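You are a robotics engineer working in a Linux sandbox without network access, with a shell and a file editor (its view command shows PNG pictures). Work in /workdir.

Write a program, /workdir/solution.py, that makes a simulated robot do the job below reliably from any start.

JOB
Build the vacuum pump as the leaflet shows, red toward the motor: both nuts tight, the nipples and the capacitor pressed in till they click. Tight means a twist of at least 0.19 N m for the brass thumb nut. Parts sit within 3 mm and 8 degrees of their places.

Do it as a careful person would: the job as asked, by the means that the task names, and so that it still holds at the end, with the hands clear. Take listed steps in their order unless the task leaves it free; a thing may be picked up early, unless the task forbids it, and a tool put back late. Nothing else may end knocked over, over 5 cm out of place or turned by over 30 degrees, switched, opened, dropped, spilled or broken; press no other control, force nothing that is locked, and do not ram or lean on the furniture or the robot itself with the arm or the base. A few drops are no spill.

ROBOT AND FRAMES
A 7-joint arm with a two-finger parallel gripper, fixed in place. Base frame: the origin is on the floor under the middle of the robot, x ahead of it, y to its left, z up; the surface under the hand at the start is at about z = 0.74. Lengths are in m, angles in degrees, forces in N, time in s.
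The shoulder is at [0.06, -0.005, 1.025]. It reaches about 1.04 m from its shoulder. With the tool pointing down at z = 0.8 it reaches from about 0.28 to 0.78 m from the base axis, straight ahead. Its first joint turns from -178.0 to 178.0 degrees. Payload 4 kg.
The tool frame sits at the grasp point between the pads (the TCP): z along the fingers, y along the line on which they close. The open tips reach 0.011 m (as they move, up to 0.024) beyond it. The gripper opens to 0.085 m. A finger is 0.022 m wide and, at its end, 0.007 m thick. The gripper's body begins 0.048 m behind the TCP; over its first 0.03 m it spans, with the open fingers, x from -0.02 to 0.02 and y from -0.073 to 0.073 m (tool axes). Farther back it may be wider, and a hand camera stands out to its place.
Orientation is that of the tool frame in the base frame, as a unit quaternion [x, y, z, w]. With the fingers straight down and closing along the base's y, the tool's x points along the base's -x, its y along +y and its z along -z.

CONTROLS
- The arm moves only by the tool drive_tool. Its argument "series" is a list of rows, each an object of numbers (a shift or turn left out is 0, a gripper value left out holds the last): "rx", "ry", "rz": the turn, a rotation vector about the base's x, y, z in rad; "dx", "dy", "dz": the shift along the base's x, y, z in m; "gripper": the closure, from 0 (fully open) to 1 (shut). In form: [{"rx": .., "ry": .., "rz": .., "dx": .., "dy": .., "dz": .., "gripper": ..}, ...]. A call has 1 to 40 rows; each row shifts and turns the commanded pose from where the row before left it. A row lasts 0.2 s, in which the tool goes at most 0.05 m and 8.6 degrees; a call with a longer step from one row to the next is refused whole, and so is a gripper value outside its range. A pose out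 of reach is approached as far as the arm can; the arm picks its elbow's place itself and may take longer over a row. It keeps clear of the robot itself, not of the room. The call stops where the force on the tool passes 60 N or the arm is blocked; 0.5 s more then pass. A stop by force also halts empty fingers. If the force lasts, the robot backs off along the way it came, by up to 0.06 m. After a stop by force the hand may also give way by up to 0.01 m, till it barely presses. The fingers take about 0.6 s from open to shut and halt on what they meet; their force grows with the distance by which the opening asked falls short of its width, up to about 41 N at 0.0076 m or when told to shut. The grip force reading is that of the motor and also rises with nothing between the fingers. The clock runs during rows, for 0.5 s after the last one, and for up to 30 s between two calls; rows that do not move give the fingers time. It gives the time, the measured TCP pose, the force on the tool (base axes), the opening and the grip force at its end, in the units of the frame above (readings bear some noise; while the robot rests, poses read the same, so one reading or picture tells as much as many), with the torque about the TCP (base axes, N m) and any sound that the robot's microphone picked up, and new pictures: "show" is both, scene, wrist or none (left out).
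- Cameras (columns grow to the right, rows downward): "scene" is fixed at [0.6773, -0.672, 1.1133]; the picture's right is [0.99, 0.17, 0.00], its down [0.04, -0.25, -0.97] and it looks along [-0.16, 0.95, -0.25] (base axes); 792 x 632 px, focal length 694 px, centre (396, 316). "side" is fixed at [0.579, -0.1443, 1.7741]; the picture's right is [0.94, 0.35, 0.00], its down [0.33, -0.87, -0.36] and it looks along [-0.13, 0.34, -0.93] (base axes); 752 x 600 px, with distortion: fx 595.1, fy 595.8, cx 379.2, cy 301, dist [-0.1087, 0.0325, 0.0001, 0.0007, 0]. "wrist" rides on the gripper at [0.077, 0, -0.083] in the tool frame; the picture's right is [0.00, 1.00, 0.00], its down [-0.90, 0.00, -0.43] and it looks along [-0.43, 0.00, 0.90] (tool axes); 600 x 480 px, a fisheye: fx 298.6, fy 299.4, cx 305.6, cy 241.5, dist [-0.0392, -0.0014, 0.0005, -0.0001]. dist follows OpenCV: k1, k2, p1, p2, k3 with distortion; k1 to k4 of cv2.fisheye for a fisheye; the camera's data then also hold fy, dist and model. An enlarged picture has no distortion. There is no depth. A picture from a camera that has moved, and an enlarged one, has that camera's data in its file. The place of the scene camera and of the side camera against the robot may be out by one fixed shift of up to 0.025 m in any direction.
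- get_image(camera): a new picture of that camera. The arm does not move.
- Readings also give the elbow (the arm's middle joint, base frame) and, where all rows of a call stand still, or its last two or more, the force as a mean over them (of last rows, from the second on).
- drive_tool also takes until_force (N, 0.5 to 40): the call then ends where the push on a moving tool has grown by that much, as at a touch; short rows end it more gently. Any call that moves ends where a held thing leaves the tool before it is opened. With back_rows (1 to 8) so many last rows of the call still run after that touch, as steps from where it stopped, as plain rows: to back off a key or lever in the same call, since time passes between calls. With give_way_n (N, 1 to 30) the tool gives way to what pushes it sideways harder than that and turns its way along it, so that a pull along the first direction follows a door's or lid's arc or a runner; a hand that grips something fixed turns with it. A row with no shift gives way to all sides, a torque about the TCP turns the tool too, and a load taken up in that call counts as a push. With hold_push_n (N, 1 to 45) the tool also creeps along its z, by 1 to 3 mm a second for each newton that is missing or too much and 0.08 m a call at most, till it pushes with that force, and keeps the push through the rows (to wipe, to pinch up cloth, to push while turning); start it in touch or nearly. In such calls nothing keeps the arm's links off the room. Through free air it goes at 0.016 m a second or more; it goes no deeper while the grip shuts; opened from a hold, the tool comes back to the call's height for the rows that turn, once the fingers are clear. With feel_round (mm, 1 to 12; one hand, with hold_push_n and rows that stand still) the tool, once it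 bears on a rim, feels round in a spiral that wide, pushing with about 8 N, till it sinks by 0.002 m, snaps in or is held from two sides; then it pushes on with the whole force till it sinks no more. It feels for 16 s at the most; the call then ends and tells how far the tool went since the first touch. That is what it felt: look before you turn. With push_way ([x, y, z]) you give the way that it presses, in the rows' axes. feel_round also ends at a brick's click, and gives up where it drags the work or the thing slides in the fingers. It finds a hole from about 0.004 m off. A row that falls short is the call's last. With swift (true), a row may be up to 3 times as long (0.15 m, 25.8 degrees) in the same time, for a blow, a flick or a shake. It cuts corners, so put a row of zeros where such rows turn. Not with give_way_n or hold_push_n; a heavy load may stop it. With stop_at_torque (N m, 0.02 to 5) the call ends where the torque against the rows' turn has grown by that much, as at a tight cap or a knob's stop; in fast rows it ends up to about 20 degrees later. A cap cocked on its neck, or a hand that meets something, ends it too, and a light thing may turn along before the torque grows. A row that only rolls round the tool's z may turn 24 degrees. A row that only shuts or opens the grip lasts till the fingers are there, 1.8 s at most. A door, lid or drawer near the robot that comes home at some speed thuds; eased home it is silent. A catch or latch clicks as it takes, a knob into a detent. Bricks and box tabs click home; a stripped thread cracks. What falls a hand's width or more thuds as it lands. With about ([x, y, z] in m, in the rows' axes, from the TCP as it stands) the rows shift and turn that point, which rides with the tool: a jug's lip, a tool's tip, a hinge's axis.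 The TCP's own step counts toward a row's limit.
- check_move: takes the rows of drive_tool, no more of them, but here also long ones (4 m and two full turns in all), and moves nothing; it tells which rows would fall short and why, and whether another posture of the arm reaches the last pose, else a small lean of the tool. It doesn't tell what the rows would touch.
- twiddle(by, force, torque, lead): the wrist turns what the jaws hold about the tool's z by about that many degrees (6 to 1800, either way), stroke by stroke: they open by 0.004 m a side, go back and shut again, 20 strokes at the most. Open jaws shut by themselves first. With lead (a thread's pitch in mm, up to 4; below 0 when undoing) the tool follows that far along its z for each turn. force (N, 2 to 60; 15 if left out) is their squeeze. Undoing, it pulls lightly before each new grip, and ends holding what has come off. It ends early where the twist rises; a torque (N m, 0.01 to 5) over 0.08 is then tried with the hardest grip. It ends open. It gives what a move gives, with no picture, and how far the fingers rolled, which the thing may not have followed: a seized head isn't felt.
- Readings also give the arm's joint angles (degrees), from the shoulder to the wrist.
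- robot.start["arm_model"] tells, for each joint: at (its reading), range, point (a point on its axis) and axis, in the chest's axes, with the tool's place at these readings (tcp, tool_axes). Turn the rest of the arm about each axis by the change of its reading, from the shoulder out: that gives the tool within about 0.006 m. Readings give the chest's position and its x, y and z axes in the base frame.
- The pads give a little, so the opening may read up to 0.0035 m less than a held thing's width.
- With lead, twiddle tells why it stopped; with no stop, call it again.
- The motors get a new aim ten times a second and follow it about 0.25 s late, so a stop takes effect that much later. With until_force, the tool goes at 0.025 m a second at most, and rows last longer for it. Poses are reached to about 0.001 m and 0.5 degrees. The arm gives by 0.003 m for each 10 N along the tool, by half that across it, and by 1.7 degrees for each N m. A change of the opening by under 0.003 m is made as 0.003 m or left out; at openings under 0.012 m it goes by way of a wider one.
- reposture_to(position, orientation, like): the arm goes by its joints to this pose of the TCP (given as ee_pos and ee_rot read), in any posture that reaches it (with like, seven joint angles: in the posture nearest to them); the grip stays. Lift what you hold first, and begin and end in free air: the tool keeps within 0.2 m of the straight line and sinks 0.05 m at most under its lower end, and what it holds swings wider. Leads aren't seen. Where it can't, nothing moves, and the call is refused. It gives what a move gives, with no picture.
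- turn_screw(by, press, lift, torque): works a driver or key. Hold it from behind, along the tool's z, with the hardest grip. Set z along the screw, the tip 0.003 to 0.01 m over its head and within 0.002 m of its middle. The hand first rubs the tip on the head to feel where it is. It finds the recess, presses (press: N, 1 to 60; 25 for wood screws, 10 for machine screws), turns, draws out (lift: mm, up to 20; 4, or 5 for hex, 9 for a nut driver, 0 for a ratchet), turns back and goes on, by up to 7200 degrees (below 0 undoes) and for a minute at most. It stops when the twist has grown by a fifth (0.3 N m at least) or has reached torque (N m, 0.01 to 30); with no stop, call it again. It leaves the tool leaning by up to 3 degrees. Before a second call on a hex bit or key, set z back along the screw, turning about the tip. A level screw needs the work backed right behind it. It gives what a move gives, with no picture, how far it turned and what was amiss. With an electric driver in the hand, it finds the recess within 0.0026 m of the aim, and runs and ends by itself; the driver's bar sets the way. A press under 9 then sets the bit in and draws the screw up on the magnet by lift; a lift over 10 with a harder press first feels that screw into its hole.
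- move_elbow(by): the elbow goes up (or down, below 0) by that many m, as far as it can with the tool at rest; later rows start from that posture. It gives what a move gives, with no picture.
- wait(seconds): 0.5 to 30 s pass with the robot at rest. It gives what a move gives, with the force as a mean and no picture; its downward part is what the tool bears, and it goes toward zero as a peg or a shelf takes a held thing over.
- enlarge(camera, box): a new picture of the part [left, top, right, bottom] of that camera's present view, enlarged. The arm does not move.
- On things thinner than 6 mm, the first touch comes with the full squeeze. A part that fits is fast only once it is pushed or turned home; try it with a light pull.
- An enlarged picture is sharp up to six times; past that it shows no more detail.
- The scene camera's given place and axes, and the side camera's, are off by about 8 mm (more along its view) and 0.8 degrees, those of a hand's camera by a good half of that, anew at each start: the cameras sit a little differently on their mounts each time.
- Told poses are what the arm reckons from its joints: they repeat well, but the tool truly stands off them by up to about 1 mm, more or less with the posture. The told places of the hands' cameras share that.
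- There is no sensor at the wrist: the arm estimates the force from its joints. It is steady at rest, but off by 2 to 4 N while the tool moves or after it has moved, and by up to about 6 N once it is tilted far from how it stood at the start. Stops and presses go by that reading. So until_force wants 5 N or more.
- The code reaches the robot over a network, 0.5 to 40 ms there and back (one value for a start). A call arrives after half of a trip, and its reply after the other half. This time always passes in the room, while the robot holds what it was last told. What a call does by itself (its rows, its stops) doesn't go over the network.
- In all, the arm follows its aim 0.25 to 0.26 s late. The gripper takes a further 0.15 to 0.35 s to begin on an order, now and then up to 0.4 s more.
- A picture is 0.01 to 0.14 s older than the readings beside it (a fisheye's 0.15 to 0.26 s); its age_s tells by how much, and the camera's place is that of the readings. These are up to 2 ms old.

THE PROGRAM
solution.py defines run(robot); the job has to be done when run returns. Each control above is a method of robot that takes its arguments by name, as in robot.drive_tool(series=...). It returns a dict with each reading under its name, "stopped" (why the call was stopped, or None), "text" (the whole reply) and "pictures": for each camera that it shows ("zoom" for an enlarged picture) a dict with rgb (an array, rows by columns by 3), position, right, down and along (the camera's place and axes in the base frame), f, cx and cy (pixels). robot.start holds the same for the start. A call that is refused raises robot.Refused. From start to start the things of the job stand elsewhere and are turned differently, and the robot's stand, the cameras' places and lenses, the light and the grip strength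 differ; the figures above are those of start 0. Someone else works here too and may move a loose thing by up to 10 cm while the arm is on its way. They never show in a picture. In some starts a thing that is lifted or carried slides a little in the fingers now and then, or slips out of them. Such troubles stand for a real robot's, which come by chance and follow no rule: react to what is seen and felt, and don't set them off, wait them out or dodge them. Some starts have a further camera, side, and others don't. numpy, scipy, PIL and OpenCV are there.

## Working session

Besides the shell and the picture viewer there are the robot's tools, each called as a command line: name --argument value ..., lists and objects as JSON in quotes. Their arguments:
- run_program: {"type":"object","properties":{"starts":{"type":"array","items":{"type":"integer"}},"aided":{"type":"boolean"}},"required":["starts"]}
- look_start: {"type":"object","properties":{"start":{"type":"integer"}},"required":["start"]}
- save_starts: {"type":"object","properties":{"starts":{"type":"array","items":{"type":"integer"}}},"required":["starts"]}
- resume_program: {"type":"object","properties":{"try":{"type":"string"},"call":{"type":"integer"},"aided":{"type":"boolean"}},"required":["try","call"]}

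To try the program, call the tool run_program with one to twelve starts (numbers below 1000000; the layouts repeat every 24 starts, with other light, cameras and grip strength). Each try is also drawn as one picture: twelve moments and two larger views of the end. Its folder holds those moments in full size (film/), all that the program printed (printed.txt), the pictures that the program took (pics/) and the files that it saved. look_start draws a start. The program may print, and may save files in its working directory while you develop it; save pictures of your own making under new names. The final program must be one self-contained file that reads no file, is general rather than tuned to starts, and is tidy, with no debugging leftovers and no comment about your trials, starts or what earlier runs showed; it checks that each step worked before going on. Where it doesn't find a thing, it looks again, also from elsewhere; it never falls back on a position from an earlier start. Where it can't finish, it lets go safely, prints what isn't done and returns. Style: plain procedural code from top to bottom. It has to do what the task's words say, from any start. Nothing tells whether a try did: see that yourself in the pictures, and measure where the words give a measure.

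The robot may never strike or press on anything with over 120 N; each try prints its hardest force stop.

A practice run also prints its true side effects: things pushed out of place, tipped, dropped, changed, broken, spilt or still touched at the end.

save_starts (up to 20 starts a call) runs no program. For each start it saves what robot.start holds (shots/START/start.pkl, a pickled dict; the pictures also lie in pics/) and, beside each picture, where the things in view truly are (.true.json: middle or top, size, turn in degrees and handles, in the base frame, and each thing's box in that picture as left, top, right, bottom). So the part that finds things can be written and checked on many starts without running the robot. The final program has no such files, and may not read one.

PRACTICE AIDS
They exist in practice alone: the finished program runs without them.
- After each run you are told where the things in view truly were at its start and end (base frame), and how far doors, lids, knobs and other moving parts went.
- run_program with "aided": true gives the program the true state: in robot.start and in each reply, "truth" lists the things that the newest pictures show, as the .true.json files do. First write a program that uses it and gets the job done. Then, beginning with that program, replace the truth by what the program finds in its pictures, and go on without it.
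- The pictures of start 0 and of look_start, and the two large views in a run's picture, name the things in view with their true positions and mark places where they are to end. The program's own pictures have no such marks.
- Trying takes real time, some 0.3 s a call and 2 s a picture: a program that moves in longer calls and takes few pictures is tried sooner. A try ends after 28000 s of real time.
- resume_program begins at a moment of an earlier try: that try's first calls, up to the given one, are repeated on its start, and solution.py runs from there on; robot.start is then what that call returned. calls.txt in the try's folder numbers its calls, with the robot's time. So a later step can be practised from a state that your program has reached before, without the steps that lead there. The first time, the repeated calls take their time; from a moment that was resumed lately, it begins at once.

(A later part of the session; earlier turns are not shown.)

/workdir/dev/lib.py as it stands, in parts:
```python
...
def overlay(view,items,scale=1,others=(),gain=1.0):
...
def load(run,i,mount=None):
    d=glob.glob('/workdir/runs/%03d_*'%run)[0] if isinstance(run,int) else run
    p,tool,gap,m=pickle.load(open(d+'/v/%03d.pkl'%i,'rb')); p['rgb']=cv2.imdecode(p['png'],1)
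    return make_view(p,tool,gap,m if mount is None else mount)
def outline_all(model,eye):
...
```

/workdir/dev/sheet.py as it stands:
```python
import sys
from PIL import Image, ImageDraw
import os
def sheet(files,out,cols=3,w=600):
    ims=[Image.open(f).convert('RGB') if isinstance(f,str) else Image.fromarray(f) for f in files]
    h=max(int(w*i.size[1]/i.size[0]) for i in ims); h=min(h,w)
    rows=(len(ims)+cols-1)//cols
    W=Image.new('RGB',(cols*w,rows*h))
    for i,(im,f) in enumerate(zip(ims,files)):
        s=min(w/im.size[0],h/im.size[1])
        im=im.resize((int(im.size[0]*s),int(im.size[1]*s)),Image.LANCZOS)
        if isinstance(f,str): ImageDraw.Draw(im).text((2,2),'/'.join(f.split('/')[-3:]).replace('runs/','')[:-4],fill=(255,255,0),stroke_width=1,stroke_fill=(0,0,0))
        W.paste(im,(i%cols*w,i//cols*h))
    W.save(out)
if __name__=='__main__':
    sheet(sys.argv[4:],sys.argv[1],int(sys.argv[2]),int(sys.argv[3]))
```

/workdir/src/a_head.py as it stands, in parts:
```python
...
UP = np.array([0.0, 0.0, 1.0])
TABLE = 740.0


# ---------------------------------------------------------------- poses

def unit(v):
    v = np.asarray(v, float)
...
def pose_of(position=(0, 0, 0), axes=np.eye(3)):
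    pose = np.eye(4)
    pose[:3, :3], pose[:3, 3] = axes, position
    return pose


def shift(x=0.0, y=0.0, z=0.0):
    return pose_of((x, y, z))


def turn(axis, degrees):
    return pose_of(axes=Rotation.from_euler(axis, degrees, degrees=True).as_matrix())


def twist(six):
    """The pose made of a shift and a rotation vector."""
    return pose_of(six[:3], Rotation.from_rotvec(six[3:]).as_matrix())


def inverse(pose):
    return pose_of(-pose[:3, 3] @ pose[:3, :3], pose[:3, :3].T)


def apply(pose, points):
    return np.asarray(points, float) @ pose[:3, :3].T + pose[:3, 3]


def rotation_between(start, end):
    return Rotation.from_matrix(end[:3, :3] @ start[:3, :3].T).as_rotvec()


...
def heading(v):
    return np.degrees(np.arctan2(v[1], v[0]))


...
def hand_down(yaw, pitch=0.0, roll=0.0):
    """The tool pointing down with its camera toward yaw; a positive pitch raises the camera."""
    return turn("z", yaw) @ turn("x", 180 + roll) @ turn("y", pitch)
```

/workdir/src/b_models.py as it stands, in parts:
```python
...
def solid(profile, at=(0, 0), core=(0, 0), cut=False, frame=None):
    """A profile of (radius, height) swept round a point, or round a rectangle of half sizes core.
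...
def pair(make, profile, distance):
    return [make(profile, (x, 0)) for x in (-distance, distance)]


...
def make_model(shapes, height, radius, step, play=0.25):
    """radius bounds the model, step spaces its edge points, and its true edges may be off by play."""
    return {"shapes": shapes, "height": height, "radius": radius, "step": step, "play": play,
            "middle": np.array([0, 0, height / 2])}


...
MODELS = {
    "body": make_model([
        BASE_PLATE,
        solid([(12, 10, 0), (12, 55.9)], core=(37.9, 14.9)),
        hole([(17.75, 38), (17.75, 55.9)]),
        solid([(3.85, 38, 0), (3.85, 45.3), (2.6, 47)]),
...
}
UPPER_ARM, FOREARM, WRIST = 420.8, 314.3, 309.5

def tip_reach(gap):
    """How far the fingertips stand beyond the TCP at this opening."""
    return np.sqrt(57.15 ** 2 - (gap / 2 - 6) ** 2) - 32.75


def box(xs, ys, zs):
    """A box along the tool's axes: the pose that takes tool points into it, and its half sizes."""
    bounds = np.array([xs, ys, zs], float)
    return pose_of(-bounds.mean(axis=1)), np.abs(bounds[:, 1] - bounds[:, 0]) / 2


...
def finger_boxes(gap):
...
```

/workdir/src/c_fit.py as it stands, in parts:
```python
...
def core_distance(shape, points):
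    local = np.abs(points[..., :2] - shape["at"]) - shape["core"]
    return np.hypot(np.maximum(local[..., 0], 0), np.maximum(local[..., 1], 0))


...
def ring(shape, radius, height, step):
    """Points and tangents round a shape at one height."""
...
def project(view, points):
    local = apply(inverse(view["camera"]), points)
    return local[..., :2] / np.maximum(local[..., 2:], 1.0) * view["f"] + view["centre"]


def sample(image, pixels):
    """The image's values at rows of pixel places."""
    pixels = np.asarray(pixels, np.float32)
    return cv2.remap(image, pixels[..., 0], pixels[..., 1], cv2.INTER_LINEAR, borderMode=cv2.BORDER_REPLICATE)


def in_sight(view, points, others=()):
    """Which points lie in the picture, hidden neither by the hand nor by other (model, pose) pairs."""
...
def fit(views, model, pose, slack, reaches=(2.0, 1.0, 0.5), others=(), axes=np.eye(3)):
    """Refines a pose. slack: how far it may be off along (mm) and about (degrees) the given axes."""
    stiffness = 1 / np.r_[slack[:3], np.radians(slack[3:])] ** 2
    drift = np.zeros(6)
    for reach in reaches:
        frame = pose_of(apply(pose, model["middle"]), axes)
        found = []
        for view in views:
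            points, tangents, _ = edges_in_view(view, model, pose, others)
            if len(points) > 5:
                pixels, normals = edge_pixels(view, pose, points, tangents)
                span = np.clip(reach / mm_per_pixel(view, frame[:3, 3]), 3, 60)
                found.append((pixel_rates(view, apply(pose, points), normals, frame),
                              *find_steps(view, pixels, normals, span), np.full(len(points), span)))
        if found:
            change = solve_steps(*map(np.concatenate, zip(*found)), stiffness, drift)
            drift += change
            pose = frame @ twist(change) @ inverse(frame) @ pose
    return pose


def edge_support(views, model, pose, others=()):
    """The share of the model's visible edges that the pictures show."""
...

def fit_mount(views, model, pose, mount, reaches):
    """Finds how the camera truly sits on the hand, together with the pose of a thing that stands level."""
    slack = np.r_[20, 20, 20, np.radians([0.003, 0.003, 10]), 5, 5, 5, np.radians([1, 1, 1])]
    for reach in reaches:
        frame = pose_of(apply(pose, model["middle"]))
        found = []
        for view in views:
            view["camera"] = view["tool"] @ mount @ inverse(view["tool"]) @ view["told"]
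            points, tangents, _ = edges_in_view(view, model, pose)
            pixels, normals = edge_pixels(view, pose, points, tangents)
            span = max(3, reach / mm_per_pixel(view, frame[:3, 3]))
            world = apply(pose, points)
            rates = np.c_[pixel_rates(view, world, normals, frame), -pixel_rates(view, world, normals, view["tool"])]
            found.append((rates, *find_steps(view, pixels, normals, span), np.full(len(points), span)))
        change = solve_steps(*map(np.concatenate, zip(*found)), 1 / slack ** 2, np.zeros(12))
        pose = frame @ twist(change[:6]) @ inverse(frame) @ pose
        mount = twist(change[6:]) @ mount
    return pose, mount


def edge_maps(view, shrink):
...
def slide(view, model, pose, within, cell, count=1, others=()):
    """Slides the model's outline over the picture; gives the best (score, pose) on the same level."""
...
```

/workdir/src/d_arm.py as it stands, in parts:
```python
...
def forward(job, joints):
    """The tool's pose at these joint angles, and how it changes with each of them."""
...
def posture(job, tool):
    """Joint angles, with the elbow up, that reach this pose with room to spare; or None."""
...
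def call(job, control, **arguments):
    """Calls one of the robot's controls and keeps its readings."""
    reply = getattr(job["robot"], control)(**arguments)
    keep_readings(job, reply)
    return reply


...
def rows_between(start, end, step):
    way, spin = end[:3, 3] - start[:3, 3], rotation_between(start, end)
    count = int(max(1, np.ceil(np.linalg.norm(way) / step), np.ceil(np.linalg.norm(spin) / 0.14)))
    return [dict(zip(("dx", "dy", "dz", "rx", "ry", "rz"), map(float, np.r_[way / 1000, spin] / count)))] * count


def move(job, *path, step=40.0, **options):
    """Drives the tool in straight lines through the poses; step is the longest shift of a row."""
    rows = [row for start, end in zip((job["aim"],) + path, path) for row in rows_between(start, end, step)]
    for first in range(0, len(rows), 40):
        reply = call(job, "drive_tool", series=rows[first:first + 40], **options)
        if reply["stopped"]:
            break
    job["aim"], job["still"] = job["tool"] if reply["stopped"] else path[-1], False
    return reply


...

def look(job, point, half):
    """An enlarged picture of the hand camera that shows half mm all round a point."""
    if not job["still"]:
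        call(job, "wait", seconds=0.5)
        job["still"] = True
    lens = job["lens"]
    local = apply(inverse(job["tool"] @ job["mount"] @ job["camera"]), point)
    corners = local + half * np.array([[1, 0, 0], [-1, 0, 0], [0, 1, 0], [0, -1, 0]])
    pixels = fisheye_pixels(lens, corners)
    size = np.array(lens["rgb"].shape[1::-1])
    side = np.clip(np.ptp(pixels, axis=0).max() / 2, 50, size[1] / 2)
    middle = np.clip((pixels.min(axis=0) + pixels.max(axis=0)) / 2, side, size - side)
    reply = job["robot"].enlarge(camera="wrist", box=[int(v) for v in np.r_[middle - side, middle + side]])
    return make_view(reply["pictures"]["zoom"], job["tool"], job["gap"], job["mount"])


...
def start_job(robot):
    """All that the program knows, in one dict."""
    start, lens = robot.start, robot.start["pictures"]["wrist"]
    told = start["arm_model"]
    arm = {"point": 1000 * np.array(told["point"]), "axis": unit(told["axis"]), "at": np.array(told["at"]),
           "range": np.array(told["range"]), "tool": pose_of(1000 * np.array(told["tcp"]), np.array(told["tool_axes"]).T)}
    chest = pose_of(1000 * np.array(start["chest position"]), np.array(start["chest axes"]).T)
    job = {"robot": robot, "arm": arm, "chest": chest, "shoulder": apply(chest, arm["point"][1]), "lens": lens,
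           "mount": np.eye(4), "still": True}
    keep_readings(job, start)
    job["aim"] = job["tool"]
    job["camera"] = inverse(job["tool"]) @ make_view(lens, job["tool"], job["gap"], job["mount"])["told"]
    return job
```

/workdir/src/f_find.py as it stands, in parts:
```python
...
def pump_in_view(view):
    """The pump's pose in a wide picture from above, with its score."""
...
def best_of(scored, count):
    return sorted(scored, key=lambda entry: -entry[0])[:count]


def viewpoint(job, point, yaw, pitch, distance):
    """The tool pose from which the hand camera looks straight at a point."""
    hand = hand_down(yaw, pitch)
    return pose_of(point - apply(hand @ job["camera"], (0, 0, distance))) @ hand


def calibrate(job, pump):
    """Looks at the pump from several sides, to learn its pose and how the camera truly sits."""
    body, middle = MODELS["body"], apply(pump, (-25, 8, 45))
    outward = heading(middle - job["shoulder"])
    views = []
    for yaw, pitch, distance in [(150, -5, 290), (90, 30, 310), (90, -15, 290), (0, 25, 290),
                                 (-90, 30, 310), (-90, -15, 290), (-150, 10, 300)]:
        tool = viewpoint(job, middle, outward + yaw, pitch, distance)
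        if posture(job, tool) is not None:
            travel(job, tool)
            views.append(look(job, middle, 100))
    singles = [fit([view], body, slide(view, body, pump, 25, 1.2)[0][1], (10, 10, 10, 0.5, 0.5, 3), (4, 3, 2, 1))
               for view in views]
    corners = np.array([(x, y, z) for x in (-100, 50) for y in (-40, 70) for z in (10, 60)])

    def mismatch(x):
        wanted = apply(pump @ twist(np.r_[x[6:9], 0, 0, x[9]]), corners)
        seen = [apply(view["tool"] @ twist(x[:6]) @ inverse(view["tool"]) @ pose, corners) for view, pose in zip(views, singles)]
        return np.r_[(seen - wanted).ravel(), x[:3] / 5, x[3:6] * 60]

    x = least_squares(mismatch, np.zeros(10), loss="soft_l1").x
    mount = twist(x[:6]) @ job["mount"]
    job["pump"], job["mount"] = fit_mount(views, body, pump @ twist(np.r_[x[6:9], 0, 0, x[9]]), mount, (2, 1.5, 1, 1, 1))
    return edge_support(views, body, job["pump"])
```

View /tmp/w/a.png

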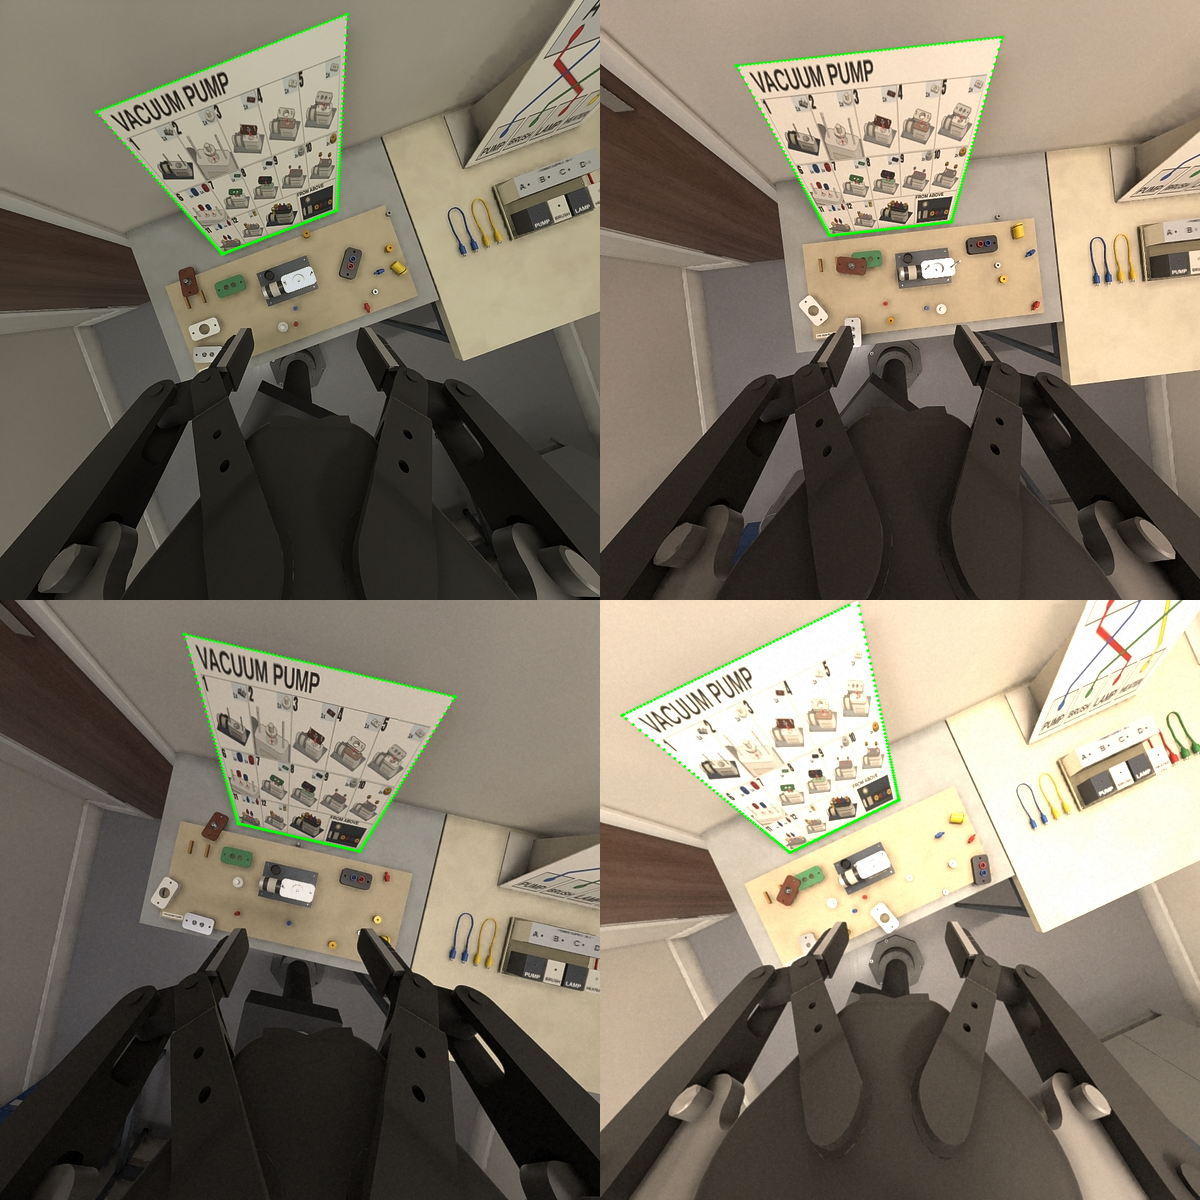

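```bash
cd /workdir && cat >> dev/lib.py <<'E'
SHORT={'pump gasket':'gasket','pump head':'head','steel collar':'collar','brass thumb nut':'nut','red hose nipple':'red nipple','blue hose nipple':'blue nipple','motor capacitor':'capacitor','pump body':'body'}
def truth(s):
    T={}
    for f in glob.glob('/workdir/shots/%d/pics/000_*.true.json'%(s%24)):
        for t in json.load(open(f))['things']: T[(SHORT.get(t['name'],t['name']),tuple(t['centre']))]=t
    return [(k[0],1000*np.array(k[1]),t) for k,t in T.items()]
E
cat > /tmp/w/a.py <<'E'
exec(open('/workdir/dev/lib.py').read())
S={}
for s in range(12):
    d='/workdir/runs/008_start%d'%s
    P,m,n=pickle.load(open(d+'/cal.pkl','rb'))
    V=[load(d,n+k,m) for k in range(1,13)]
    T=[(a,b) for a,b,_ in truth(s) if a!='body']+[('board',apply(P,(x,y,0))) for x,y in((-140,110),(80,100),(-60,-170))]+[('table',apply(P,(x,y,-10))) for x,y in((400,0),(-480,30))]+[('base',apply(P,(-20,55,10)))]
    rec={}
    for name,c in T:
        r={'diaphragm':19,'chamber plate':23,'valve plate':23,'gasket':23,'head':23,'piston':12,'nut':8}.get(name,5.5)
        pts=c+r*np.c_[np.cos(np.arange(20)*.314),np.sin(np.arange(20)*.314),np.zeros(20)]
        for v in V:
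            if in_sight(v,pts).all():
                rgb=np.median(sample(cv2.GaussianBlur(v['rgb'],(0,0),1),project(v,pts)[None])[0],0)+5
                rec.setdefault(name,[]).append(np.log([rgb[0]/rgb[1],rgb[1]/rgb[2],rgb[1]]))
    ref=np.median(rec['table'],0); print(s,np.round(ref,2),np.round(np.median(rec['board'],0),2),np.round(np.median(rec['base'],0),2),round(V[0]['grain'],2))
    for k,x in rec.items(): S.setdefault(k,[]).append(np.c_[x,x-ref])
for k,x in S.items():
    x=np.vstack(x); print('%-14s'%k,*[np.round(np.percentile(x[:,i],(1,10,50,90,99)),2) for i in (0,1,5)])
E
python3 /tmp/w/a.py
```

```text
0 [0.02 0.1  4.86] [0.09 0.27 4.84] [-0.02  0.03  4.33] 0.28
1 [-0.03 -0.01  4.83] [0.05 0.16 4.86] [-0.08 -0.08  4.38] 0.32
2 [0.06 0.11 5.15] [0.13 0.28 5.06] [0.02 0.05 4.54] 0.47
3 [0.03 0.05 5.06] [0.1  0.22 4.99] [-0.01 -0.02  4.48] 0.29
4 [-0.01  0.01  5.04] [0.07 0.18 4.94] [-0.05 -0.06  4.43] 0.35
5 [0.09 0.11 5.13] [0.16 0.27 5.1 ] [0.06 0.04 4.59] 0.49
6 [-0.02  0.03  4.8 ] [0.05 0.21 4.83] [-0.06 -0.03  4.32] 0.32
7 [0.08 0.06 4.85] [0.15 0.24 4.93] [0.04 0.   4.43] 0.27
8 [0.04 0.07 4.85] [0.11 0.24 4.9 ] [-0.  -0.   4.4] 0.54
9 [0.08 0.12 5.39] [0.15 0.28 5.29] [0.05 0.05 4.82] 0.53
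10 [0.07 0.07 5.27] [0.14 0.22 5.2 ] [0.03 0.01 4.6 ] 0.71
11 [0.03 0.08 4.97] [0.1  0.25 4.95] [-0.01  0.01  4.47] 0.28
piston         [-0.02 -0.01  0.05  0.09  0.1 ] [0.   0.01 0.08 0.12 0.13] [-0.12  0.02  0.16  0.3   0.37]
diaphragm      [0.34 0.35 0.44 0.48 0.5 ] [0.12 0.14 0.23 0.27 0.29] [-1.14 -1.09 -0.97 -0.84 -0.8 ]
chamber plate  [-0.02 -0.02  0.04  0.08  0.09] [-0.01  0.01  0.07  0.11  0.13] [0.07 0.1  0.17 0.25 0.37]
valve plate    [-0.03 -0.02  0.03  0.08  0.09] [-0.04 -0.03  0.04  0.08  0.1 ] [-0.1  -0.06  0.17  0.37  0.57]
red valve      [0.76 0.77 0.96 1.03 1.14] [0.   0.05 0.13 0.17 0.17] [-1.33 -1.29 -1.08 -0.88 -0.64]
blue valve     [-0.46 -0.37 -0.24 -0.04 -0.01] [-0.53 -0.49 -0.4  -0.08 -0.04] [-0.91 -0.9  -0.81 -0.55 -0.53]
gasket         [-0.51 -0.51 -0.44 -0.38 -0.36] [0.3  0.32 0.39 0.43 0.43] [-0.47 -0.39 -0.3  -0.19 -0.15]
head           [-0.03 -0.02  0.07  0.11  0.13] [-0.05 -0.01  0.05  0.1   0.1 ] [-1.15 -0.9  -0.79 -0.71 -0.66]
collar         [-0.04 -0.03  0.02  0.09  0.11] [-0.03 -0.01  0.03  0.1   0.12] [-0.54 -0.35  0.17  0.59  0.7 ]
nut            [-0.04  0.    0.29  0.33  0.34] [0.09 0.25 1.1  1.19 1.25] [-0.81 -0.52 -0.07  0.51  0.69]
red nipple     [0.96 1.03 1.18 1.32 1.42] [0.08 0.1  0.17 0.22 0.24] [-1.31 -1.28 -1.18 -1.06 -0.96]
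blue nipple    [-0.5  -0.49 -0.35 -0.28 -0.25] [-0.6  -0.57 -0.46 -0.41 -0.4 ] [-0.87 -0.85 -0.7  -0.59 -0.55]
capacitor      [0.01 0.15 0.2  0.26 0.26] [1.16 1.21 1.29 1.42 1.42] [-0.11 -0.03  0.15  0.26  0.29]
board          [0.05 0.05 0.11 0.16 0.17] [0.05 0.16 0.24 0.28 0.28] [-0.33 -0.15 -0.02  0.1   0.18]
table          [-0.04 -0.03  0.03  0.08  0.09] [-0.02 -0.    0.07  0.11  0.12] [-0.26 -0.19  0.    0.09  0.22]
base           [-0.08 -0.06 -0.    0.05  0.06] [-0.08 -0.06  0.01  0.05  0.06] [-0.71 -0.66 -0.54 -0.39 -0.34]
```

```bash
cd /workdir && python3 - <<'E'
import re
s=open('src/b_models.py').read()
s=s.replace('''UPPER_ARM, FOREARM, WRIST''','''
# The pump is screwed to a board with two pairs of rails. The board lies on the table.
BOARD = solid([(0.5, -10, 0), (0.5, 0)], (-35, -20), (398, 163))
TABLE_TOP = solid([(0.5, -40, 0), (0.5, -10)], (-35, 60), (475, 285))
BENCH = make_model([BOARD, TABLE_TOP] + [solid([(0.5, 0, 0), (0.5, 8)], (x, 66), (3.5, 21.5))
                                         for x in (-378, -322, -248, -192)], 0, 2000, 4)
LEAFLET = make_model([solid([(0.5, -3, 0), (0.5, 0)], (0, 149.6), (209.6, 149.6), frame=turn("x", 60))], 0, 400, 6, 2)
UPPER_ARM, FOREARM, WRIST''')
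s+='''HAND_BOXES = [box((-20, 20), (-38, 38), (-85, -64)), box((-37, 37), (-37, 37), (-340, -85)),
              box((-60, -37), (-15, 15), (-115, -75)), box((37, 101), (-15, 15), (-115, -78)),
              box((37, 85), (-48, 48), (-160, -130))]


def box_points(boxes, spacing):
    points = []
    for frame, half in boxes:
        grid = np.stack(np.meshgrid(*[np.linspace(-1, 1, int(2 * h / spacing) + 2) for h in half]), -1).reshape(-1, 3)
        points.append(apply(inverse(frame), grid[np.abs(grid).max(axis=1) == 1] * half))
    return np.vstack(points)


def hand_points(gap):
    """Points on the hand's surface in the tool frame, densest at the fingertips."""
    fingers = finger_boxes(gap)
    tips = box_points(fingers, 3.5)
    return np.vstack([tips[tips[:, 2] > tip_reach(gap) - 12], box_points(fingers, 10), box_points(HAND_BOXES, 18)])


def model_points(model):
    return np.vstack([ring(shape, r, z, 4)[0] for shape in model["shapes"] if not shape["cut"]
                      for r, z, _ in shape["profile"]])


'''
open('src/b_models.py','w').write(s)

s=open('src/c_fit.py').read()
s=s.replace('''        mount = twist(change[6:]) @ mount
    return pose, mount
''','''        mount = twist(change[6:]) @ mount
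    remount(views, mount)
    return pose, mount
''').replace('''        found = []
        for view in views:
            view["camera"] = view["tool"] @ mount @ inverse(view["tool"]) @ view["told"]
''','''        found = []
        remount(views, mount)
        for view in views:
''').replace('''def fit_mount(''','''def remount(views, mount):
    for view in views:
        view["camera"] = view["tool"] @ mount @ inverse(view["tool"]) @ view["told"]


def fit_mount(''')
open('src/c_fit.py','w').write(s)
E
cat > src/e_travel.py <<'E'
# ---------------------------------------------------------------- keeping clear of things

def distance_to(model, pose, points):
    """The least distance of the points from the model, holes not counted; at most 50."""
    points = apply(inverse(pose), points)
    points = points[np.linalg.norm(points - model["middle"], axis=1) < model["radius"] + 60]
    least = 50.0
    for shape in model["shapes"]:
        if len(points) and not shape["cut"]:
            local = points if shape["frame"] is None else apply(inverse(shape["frame"]), points)
            radii, heights = shape["profile"][:, :1], shape["profile"][:, 1:2]
            out = core_distance(shape, local) - np.maximum(radii[1:], radii[:-1])
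            over = np.maximum(heights[:-1] - local[:, 2], local[:, 2] - heights[1:])
            gaps = np.where((out > 0) & (over > 0), np.hypot(out, over), np.maximum(out, over))
            least = min(least, gaps.min())
    return least


def obstacles(job, without=None):
    """Every known thing as a (model, pose) pair."""
    parts = [part for part in job["loose"] + job["built"] if part is not without]
    return job["fixed"] + [(part["model"], part["pose"]) for part in parts]


def clearance(things, tool, points):
    world = apply(tool, points)
    low, high = world.min(axis=0), world.max(axis=0)
    return min([distance_to(model, pose, world) for model, pose in things
                if np.linalg.norm(pose[:3, 3] - np.clip(pose[:3, 3], low, high)) < 2 * model["radius"] + 25] + [50.0])


def raised(pose, height):
    return shift(z=height) @ pose


def carried_points(job):
    """The hand's points, with those of the part that it holds."""
    part = job["held"]
    points = hand_points(job["gap"])
    return points if part is None else np.vstack([points, apply(part["in_hand"], model_points(part["model"]))])


def reposture(job, tool):
    call(job, "reposture_to", position=(tool[:3, 3] / 1000).tolist(), like=posture(job, tool).tolist(),
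         orientation=Rotation.from_matrix(tool[:3, :3]).as_quat().tolist())
    job["aim"], job["still"] = tool, False


def route(job, first, last, goal):
    """Poses that swing the arm from one posture to another, lifted over whatever is in the way."""
    start, things, points = job["aim"], obstacles(job), carried_points(job)
    count = int(max(np.abs(last - first).max() / 7, np.linalg.norm(goal[:3, 3] - start[:3, 3]) / 28)) + 2
    path = [start] + [forward(job, joints)[0] for joints in np.linspace(first, last, count)[1:-1]] + [goal]
    heights = np.linspace(start[2, 3], goal[2, 3], count)
    for index, tool in enumerate(path):
        while clearance(things, raised(tool, heights[index] - tool[2, 3]), points) < 14:
            heights[index] += 12
    heights = np.minimum(np.maximum.accumulate(heights), np.maximum.accumulate(heights[::-1])[::-1])
    heights = np.max([heights, np.r_[heights[1:], 0] - 12, np.r_[0, heights[:-1]] - 12], axis=0)
    return [raised(tool, height - tool[2, 3]) for tool, height in zip(path, heights)] + [goal]


def travel(job, goal):
    """Takes the hand to a pose in free air."""
    first, last = posture(job, job["aim"]), posture(job, goal)
    if last is None:
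        raise Setback("a place is out of reach")
    move(job, *route(job, job["joints"] if first is None else first, last, goal), step=45)
    if abs(job["joints"][2]) > 30:
        call(job, "move_elbow", by=0.2)
    if not arrived(job, goal):
        check_held(job)
        move(job, raised(job["aim"], 60), until_force=15)
        reposture(job, ready_pose(job))
        move(job, *route(job, job["joints"], last, goal), step=45)
        if not arrived(job, goal):
            raise Setback("the arm did not get there")


def arrived(job, goal):
    return np.linalg.norm(goal[:3, 3] - job["tool"][:3, 3]) < 3 and np.linalg.norm(rotation_between(job["tool"], goal)) < 0.04


def ready_pose(job):
    """A pose high over the bench, in the direction in which the arm stands."""
    outward = heading(job["tool"][:3, 3] - job["shoulder"])
    return shift(*job["shoulder"][:2], TABLE + 370) @ turn("z", outward) @ shift(470) @ hand_down(0, 25)


E
python3 - <<'E'
s=open('/workdir/src/d_arm.py').read()
s=s.replace('''    count = int(max(1, np.ceil(np.linalg.norm(way) / step), np.ceil(np.linalg.norm(spin) / 0.14)))
    return [dict(zip(("dx", "dy", "dz", "rx", "ry", "rz"), map(float, np.r_[way / 1000, spin] / count)))] * count
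''','''    count = int(np.ceil(max(np.linalg.norm(way) / step, np.linalg.norm(spin) / 0.14) - 1e-6))
    return [dict(zip(("dx", "dy", "dz", "rx", "ry", "rz"), (np.r_[way / 1000, spin] / count).tolist())) for _ in range(count)]
''').replace("rows_between(start, end, step)]\n","rows_between(start, end, step)] or [{}]\n")
s=s.replace('''"mount": np.eye(4), "still": True}''','''"mount": np.eye(4), "still": True, "fixed": [], "loose": [], "built": [], "held": None}''')
s=s.replace('''def look(job''','''def check_held(job):
    pass


def look(job''')
open('/workdir/src/d_arm.py','w').write(s)
s=open('/workdir/src/a_head.py').read()
s=s.replace('''TABLE = 740.0
''','''TABLE = 740.0


class Setback(Exception):
    """A step did not work out; it may be tried again."""
''')
open('/workdir/src/a_head.py','w').write(s)
s=open('/workdir/src/f_find.py').read()
a=s.index('def viewpoint')
s=s[:a]+'''def viewpoint(job, point, yaw, pitch, place):
    """The tool pose from which a point has this place in the hand camera's frame, or None."""
    hand = hand_down(yaw, pitch)
    tool = pose_of(point - apply(hand @ job["camera"], place)) @ hand
    if posture(job, tool) is not None and clearance(obstacles(job), tool, carried_points(job)) > 25:
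        return tool


def set_pump(job, pump):
    job["pump"] = pose_of(pump[:3, 3]) @ turn("z", heading(pump[:3, 0]))
    job["fixed"][:2] = [(MODELS["body"], job["pump"]), (BENCH, job["pump"])]


def find_pump(job):
    """Looks down from high up, and farther to both sides, until the pump shows."""
    about_shoulder = pose_of(job["shoulder"])
    ready = inverse(about_shoulder) @ ready_pose(job)
    for swing in (0, 25, -25, 50, -50, 85, -85):
        reposture(job, about_shoulder @ turn("z", swing) @ ready)
        score, pump = pump_in_view(look(job, apply(job["tool"] @ job["camera"], (0, 0, 480)), 600))
        if score > 0.45:
            return set_pump(job, pump)
    raise Setback("the pump's body is nowhere to be seen")


def find_leaflet(job):
    """Finds the leaflet behind the board, so that the hand keeps clear of it."""
    middle = apply(job["pump"], (-35, 200, 100))
    for place in [(0, -100, 480), (80, -60, 520), (-80, -60, 440)]:
        tool = viewpoint(job, middle, heading(job["pump"][:3, 1]), 45, place)
        if tool is not None:
            travel(job, tool)
            view = look(job, middle, 420)
            guesses = [found for x in range(-200, 140, 40) for yaw in range(-6, 7, 2) for found in
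                       slide(view, LEAFLET, job["pump"] @ shift(x, 175, -5) @ turn("z", yaw), 30, 6)]
            pose = fit([view], LEAFLET, best_of(guesses, 1)[0][1], (10, 10, 5, 0.3, 0.3, 2), (12, 8, 5, 3))
            if edge_support([view], LEAFLET, pose) > 0.45:
                return job["fixed"].append((LEAFLET, pose)) or view
    raise Setback("the leaflet is nowhere to be seen")


CALIBRATION_VIEWS = [(150, -5, (0, -40, 290)), (90, 30, (130, -60, 290)), (90, -10, (-130, 0, 280)),
                     (20, 15, (0, -50, 215)), (0, 25, (170, -120, 330)), (-20, 25, (-170, -20, 300)),
                     (-90, 30, (-130, -60, 290)), (-90, -10, (130, 0, 280)), (-150, 5, (0, -50, 225))]


def calibrate(job):
    """Looks at the pump from several sides, to learn its pose and how the camera truly sits."""
    body, pump = MODELS["body"], job["pump"]
    middle = apply(pump, (-25, 8, 45))
    views = []
    for yaw, pitch, place in CALIBRATION_VIEWS:
        tool = viewpoint(job, middle, heading(middle - job["shoulder"]) + yaw, pitch, place)
        if tool is not None:
            travel(job, tool)
            views.append(look(job, middle, 100))
'''+s[s.index('    singles = '):]
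s=s.replace('''    job["pump"], job["mount"] = fit_mount(views, body, pump @ twist(np.r_[x[6:9], 0, 0, x[9]]), mount, (2, 1.5, 1, 1, 1))
''','''    pump, job["mount"] = fit_mount(views, body, pump @ twist(np.r_[x[6:9], 0, 0, x[9]]), mount, (2, 1.5, 1, 1, 1))
    set_pump(job, pump)
''')
open('/workdir/src/f_find.py','w').write(s)
E
cat > dev/log.py <<'E'


# ======== dev logging
import pickle,time,os,sys,traceback
np.set_printoptions(suppress=True,linewidth=250)
_mv=make_view; _N=[0]; _T0=time.time(); _C0=time.process_time(); _CL=[0]
def six(T): return np.round(np.r_[T[:3,3],np.degrees(Rotation.from_matrix(T[:3,:3]).as_rotvec())],2)
def log(*a):
    with open('log.txt','a') as f: print('[%.0f c%.0f v%d]'%(_CL[0],time.process_time()-_C0,_N[0]),*[np.round(x,2) if isinstance(x,(float,np.floating,np.ndarray)) else x for x in a],file=f)
def make_view(picture,tool,gap,mount):
    v=_mv(picture,tool,gap,mount)
    _N[0]+=1; v['id']=_N[0]
    os.makedirs('v',exist_ok=True)
    p={k:x for k,x in picture.items() if k!='rgb'}; p['png']=cv2.imencode('.png',np.asarray(picture['rgb']),[cv2.IMWRITE_PNG_COMPRESSION,1])[1]
    pickle.dump((p,tool,gap,mount),open('v/%03d.pkl'%_N[0],'wb'))
    return v
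_kr=keep_readings
def keep_readings(job,reply):
    _kr(job,reply); _CL[0]=reply['clock']
    if reply.get('stopped') or reply.get('sound'): log('  STOP',reply.get('stopped'),'|',reply.get('sound'),job['force'])
    with open('replies.txt','a') as f: print(reply.get('text'),'\n',file=f)
def dump(job,name):
    pickle.dump({k:v for k,v in job.items() if k not in('robot',)},open(name+'.pkl','wb'))
E
cat > dev/r1.py <<'E'
def run(robot):
    job=start_job(robot)
    find_pump(job); log(six(job['pump']))
    v=find_leaflet(job); log(six(inverse(job['pump'])@job['fixed'][2][1]))
    n=_N[0]; s=calibrate(job); log(s,_N[0]-n,six(job['pump']),six(job['mount']))
    P=job['pump']; pickle.dump((P,job['mount'],_N[0]),open('cal.pkl','wb')); dump(job,'job')
    for x in np.linspace(360,-430,6):
        c=apply(P,(x,-120,0)); az=heading(c-job['shoulder'])
        for pitch in (25,35,45,15):
            t=viewpoint(job,c,heading(P[:3,1])*.7+.3*az,pitch,(0,0,400))
            if t is not None: break
        travel(job,t); log(pitch,job['joints'])
        for y in (-110,105): look(job,apply(P,(x,y,0)),165)
E
cat src/*.py dev/log.py dev/r1.py > solution.py; python3 -c "import solution"; df -h /workdir | tail -1; du -sh runs
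```

```text
/dev/vda        252G  1.9G   80G   3% /
410M	runs
```

run_program --starts '[2]'

```text
start 2: the program ran to its end; ended at 76 s after 55 calls; force stops 0; side effects: none; picture: runs/009_start2/film.png
truly, at the start (base frame, m): piston middle [0.423, 0.414, 0.759], turned 131.0 degrees; diaphragm middle [0.221, 0.491, 0.757], turned 178.0 degrees; chamber plate middle [0.449, 0.662, 0.753], turned -112.0 degrees; valve plate middle [0.26, 0.363, 0.755], turned -50.0 degrees; red valve middle [0.421, 0.31, 0.757], turned -123.0 degrees; blue valve middle [0.499, 0.26, 0.757], turned 80.0 degrees; pump gasket middle [0.455, 0.515, 0.759], turned -45.0 degrees; pump head middle [0.757, 0.178, 0.76], turned 140.0 degrees; steel collar middle [0.85, 0.106, 0.754], turned 53.0 degrees; steel collar middle [0.728, 0.083, 0.754], turned -174.0 degrees; brass thumb nut middle [0.567, 0.037, 0.749], turned 75.0 degrees; brass thumb nut middle [0.875, 0.167, 0.757], turned -85.0 degrees; red hose nipple middle [0.687, 0.17, 0.758], turned 61.0 degrees; blue hose nipple middle [0.661, 0.08, 0.758], turned 57.0 degrees; motor capacitor middle [0.787, 0.069, 0.763], turned 133.0 degrees; pump body middle [0.551, 0.349, 0.809], turned -45.0 degrees
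truly, at the end (base frame, m): piston middle [0.423, 0.414, 0.759], turned 131.0 degrees; diaphragm middle [0.221, 0.491, 0.757], turned 178.0 degrees; chamber plate middle [0.449, 0.662, 0.753], turned -112.0 degrees; valve plate middle [0.26, 0.363, 0.755], turned -50.0 degrees; red valve middle [0.421, 0.31, 0.757], turned -123.0 degrees; blue valve middle [0.499, 0.26, 0.757], turned 80.0 degrees; pump gasket middle [0.455, 0.515, 0.759], turned -45.0 degrees; pump head middle [0.757, 0.178, 0.76], turned 140.0 degrees; steel collar middle [0.85, 0.106, 0.754], turned 53.0 degrees; steel collar middle [0.728, 0.083, 0.754], turned -174.0 degrees; brass thumb nut middle [0.567, 0.037, 0.749], turned 75.0 degrees; brass thumb nut middle [0.875, 0.167, 0.757], turned -85.0 degrees; red hose nipple middle [0.687, 0.17, 0.758], turned 61.0 degrees; blue hose nipple middle [0.661, 0.08, 0.758], turned 57.0 degrees; motor capacitor middle [0.787, 0.069, 0.763], turned 133.0 degrees
```

```bash
cd /workdir && cat runs/009_start2/log.txt; cut -c1-100 runs/009_start2/calls.txt | head -20; tail -22 runs/009_start2/replies.txt
```

```text
[9 c1 v2] [563.42 315.88 757.65   0.     0.   -44.94]
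[13 c2 v3] [-31.24 164.41  -0.99  -0.12  -0.13  -0.87]
[49 c3 v10] 0.71 7 [565.73 312.39 749.76   0.     0.   -45.13] [-3.72  5.63  9.83  0.13 -0.09  0.37]
[56 c3 v10] 25 [-25.4  36.8 -27.6  64.4   1.7  61.3  36.2]
[61 c3 v12] 25 [-11.4  19.  -15.   90.  -10.3  50.6  37.2]
[64 c3 v14] 25 [ -0.5   7.4 -19.5 105.3  -8.2  44.4  25. ]
[66 c3 v16] 25 [ 14.7   2.2 -27.8 110.7   0.8  42.4   1.3]
[70 c3 v18] 25 [ 33.9   6.6 -36.8 107.1  17.2  44.9 -29.6]
[75 c3 v20] 25 [ 72.1  16.1 -19.   94.6  24.9  51.7 -47.4]
1 7.6 s reposture_to
2 8.7 s wait
3 8.7 s enlarge
4 11.6 s drive_tool
5 12.6 s wait
6 12.7 s enlarge
7 20.4 s drive_tool
8 21.4 s wait
9 21.4 s enlarge
10 24.4 s drive_tool
11 25.4 s wait
12 25.4 s enlarge
13 28.9 s drive_tool
14 29.9 s wait
15 30.0 s enlarge
16 32.8 s drive_tool
17 33.8 s wait
18 33.8 s enlarge
19 36.8 s drive_tool
20 37.8 s wait
ft_torque: [-0.01, -0.15, -0.19]
finger_gap: 0.0851
finger_force: 0.0
joint angles: [72.1, 16.1, -19.0, 94.6, 24.9, 51.7, -47.4]
elbow: [0.1009, 0.1078, 1.4301]
out of reach, approached as far as the arm can: row 1
chest position: [-0.0, 0.0, 1.0247]
chest axes: [[1.0, 0.0, 0.0], [0.0, 1.0, 0.0], [0.0, 0.0, 1.0]] 

clock: 75.6
ee_pos: [0.1583, 0.509, 1.0433]
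ee_rot: [0.868, 0.448, 0.193, -0.099]
ft_force: [-1.0, -0.5, 0.4]
mean force: [-1.07, -0.49, 0.35]
ft_torque: [-0.01, -0.15, -0.18]
finger_gap: 0.0851
finger_force: 0.1
joint angles: [72.1, 16.1, -19.1, 94.6, 25.0, 51.7, -47.4]
elbow: [0.101, 0.107, 1.43]
chest position: [-0.0, 0.0, 1.0247]
chest axes: [[1.0, 0.0, 0.0], [0.0, 1.0, 0.0], [0.0, 0.0, 1.0]] 
```

```bash
cd /workdir && cat > dev/cal_check.py <<'E'
exec(open('/workdir/dev/lib.py').read())
body=MODELS['body']
for d in sys.argv[1:]:
    P,m,n=pickle.load(open(d+'/cal.pkl','rb')); ims=[]; print(d,six(P),six(m))
    for i in range(4,n+1):
        v=load(d,i,m); p=fit([v],body,P,(3,3,3,.3,.3,1),(2,1.5,1,.7))
        print('  ',i,round(edge_support([v],body,P),2),six(inverse(P@shift(z=50))@p@shift(z=50)),round(edge_support([v],body,p),2),np.round(apply(inverse(P),v['camera'][:3,3])))
        ims.append(overlay(v,[(body,P)]))
sheet(ims,'/tmp/w/a.png',4,480)
E
python3 dev/cal_check.py runs/009_start2; grep "joint angles" runs/009_start2/replies.txt | uniq | head -20
```

```text
runs/009_start2 [565.73 312.39 749.76   0.     0.   -45.13] [-3.72  5.63  9.83  0.13 -0.09  0.37]
   4 0.8 [-0.16  0.04  0.35  0.03 -0.11  0.06] 0.83 [-104.  -70.  315.]
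   5 0.33 [ 0.06 -1.01 -0.83 -0.26 -0.24 -0.01] 0.87 [  28. -126.  328.]
   6 0.88 [-0.05 -0.04 -0.12 -0.03 -0.17 -0.05] 0.9 [-22.  -1. 263.]
   7 0.85 [-0.52 -0.18  0.67  0.16 -0.02  0.04] 0.85 [-211.  -77.  374.]
   8 0.79 [-0.15  0.06 -0.19 -0.   -0.17  0.04] 0.8 [115. -94. 343.]
   9 0.43 [ 0.35  0.32  0.97  0.15 -0.14  0.07] 0.83 [-132. -112.  327.]
   10 0.83 [ 0.05 -0.11  0.18 -0.06 -0.27 -0.06] 0.88 [-26. -21. 271.]
joint angles: [-21.4, 23.4, -64.2, 83.6, 21.1, 86.0, 137.8]
joint angles: [20.4, 3.6, -0.9, 96.3, -0.3, 55.2, 0.8]
joint angles: [20.4, 3.6, -1.0, 96.3, -0.3, 55.2, 0.8]
joint angles: [21.1, 2.6, -6.8, 98.6, -19.5, 36.9, 28.3]
joint angles: [21.0, 2.6, -6.8, 98.7, -19.7, 36.8, 28.6]
joint angles: [25.3, 37.1, -23.6, 66.2, 17.4, 75.9, 137.4]
joint angles: [25.3, 37.0, -23.5, 66.2, 17.4, 75.8, 137.3]
joint angles: [-6.0, 37.6, -20.2, 76.1, -15.3, 80.9, 117.2]
joint angles: [-5.9, 37.6, -20.2, 76.0, -15.2, 80.9, 117.2]
joint angles: [30.7, 28.6, 3.2, 94.4, -12.0, 44.0, 34.6]
joint angles: [30.7, 28.6, 3.1, 94.5, -12.0, 44.0, 34.6]
joint angles: [73.7, 9.7, 12.8, 105.3, 12.8, 43.3, -34.2]
joint angles: [73.7, 9.7, 12.7, 105.3, 12.8, 43.4, -34.2]
joint angles: [36.6, 15.0, 21.6, 105.4, -8.3, 35.7, 3.8]
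joint angles: [36.9, 15.0, 21.7, 105.5, -8.1, 35.7, 3.5]
joint angles: [87.9, 40.6, 44.5, 78.1, 2.1, 78.7, -105.0]
joint angles: [69.0, 35.7, 9.1, 77.3, 21.6, 82.1, -121.8]
joint angles: [69.0, 35.7, 9.2, 77.3, 21.6, 82.1, -121.8]
joint angles: [41.3, 54.1, 12.8, 40.1, -7.8, 91.1, -148.0]
joint angles: [41.2, 54.0, 12.7, 40.4, -7.8, 90.8, -147.9]
```

View /tmp/w/a.png

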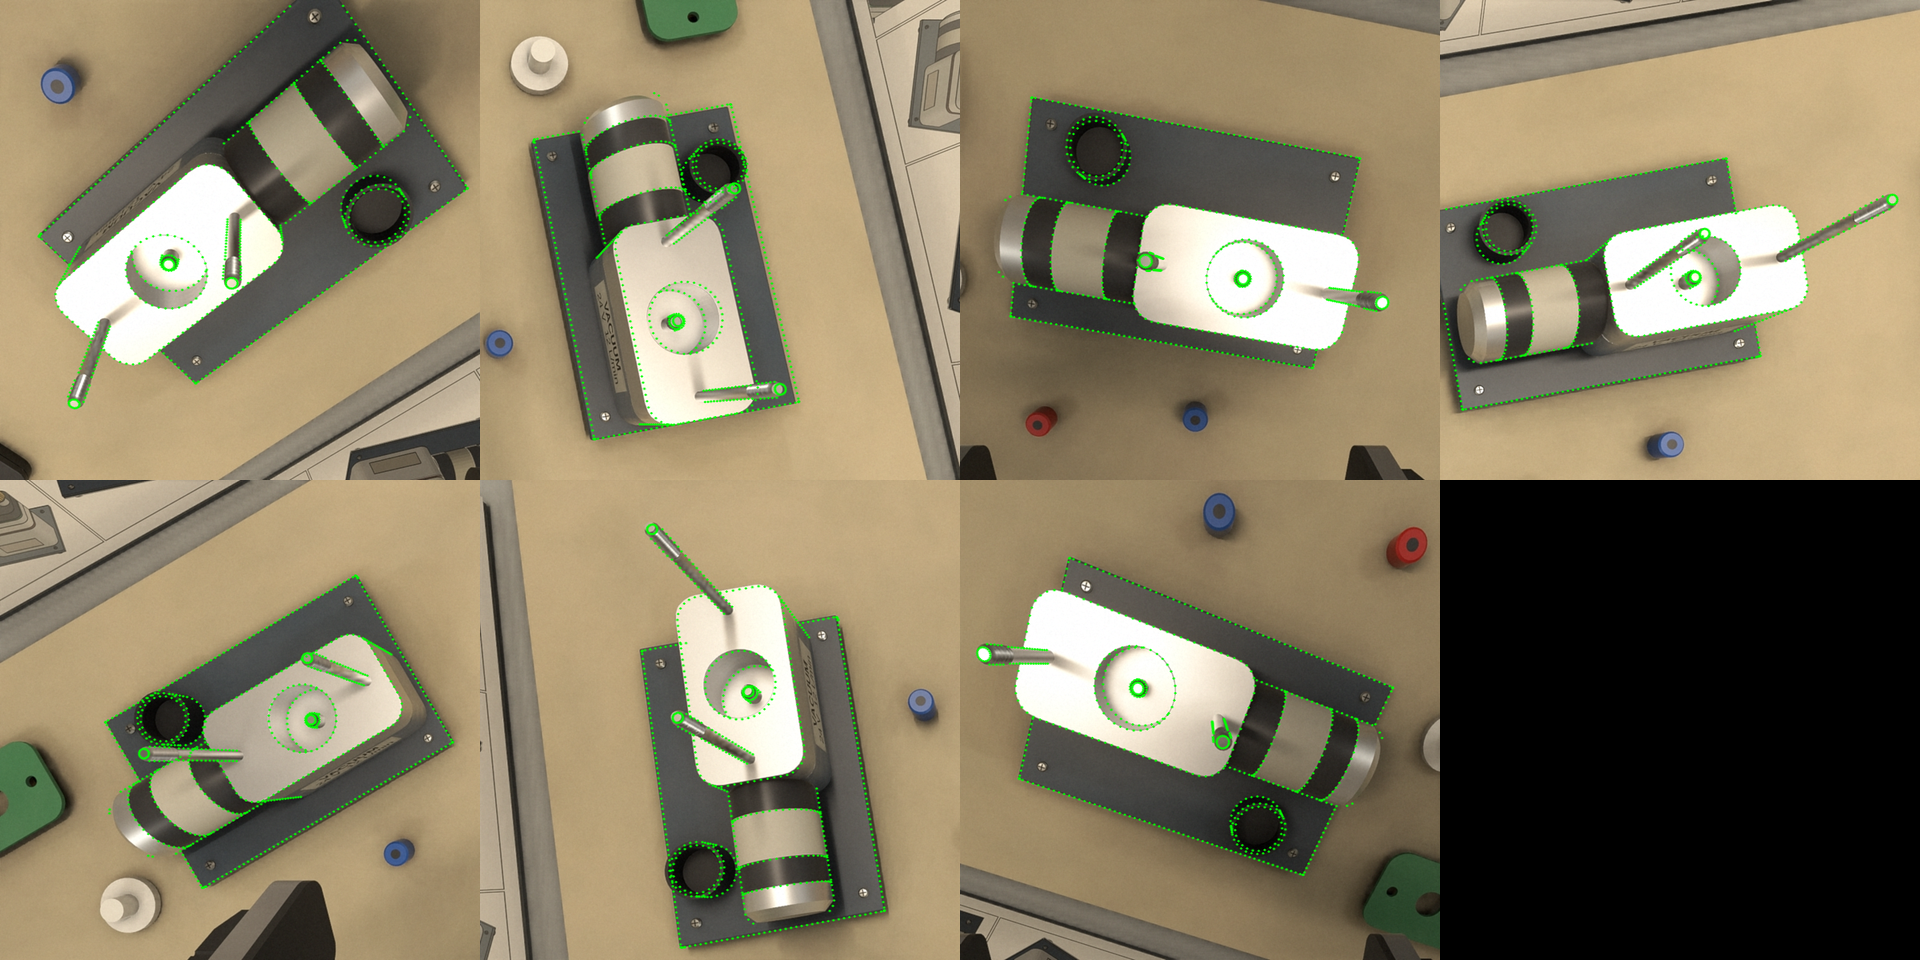

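```bash
cd /workdir && python3 - <<'E'
s=open('dev/log.py').read()
s=s.replace("    pickle.dump((p,tool","    p['joints']=_J[0]\n    pickle.dump((p,tool").replace("_CL=[0]","_CL=[0]; _J=[0]").replace("_CL[0]=reply['clock']","_CL[0]=reply['clock']; _J[0]=job['joints']")
open('dev/log.py','w').write(s)
s=open('dev/lib.py').read()
s=s.replace("    return make_view(p,tool,gap,m if mount is None else mount)","    return dict(make_view(p,tool,gap,m if mount is None else mount),joints=p.get('joints'),id=i)")
open('dev/lib.py','w').write(s)
s=open('src/f_find.py').read()
s=s.replace("(90, -10, (-130, 0, 280))","(90, -5, (-40, 0, 280))").replace("(-90, -10, (130, 0, 280))","(-90, -5, (40, 0, 280))").replace("(150, -5, (0, -40, 290))","(150, -5, (40, 0, 260))").replace("(-150, 5, (0, -50, 225))","(-150, 0, (-30, 0, 225))")
open('src/f_find.py','w').write(s)
E
cat src/*.py dev/log.py dev/r1.py > solution.py
```

```text
(no output)
```

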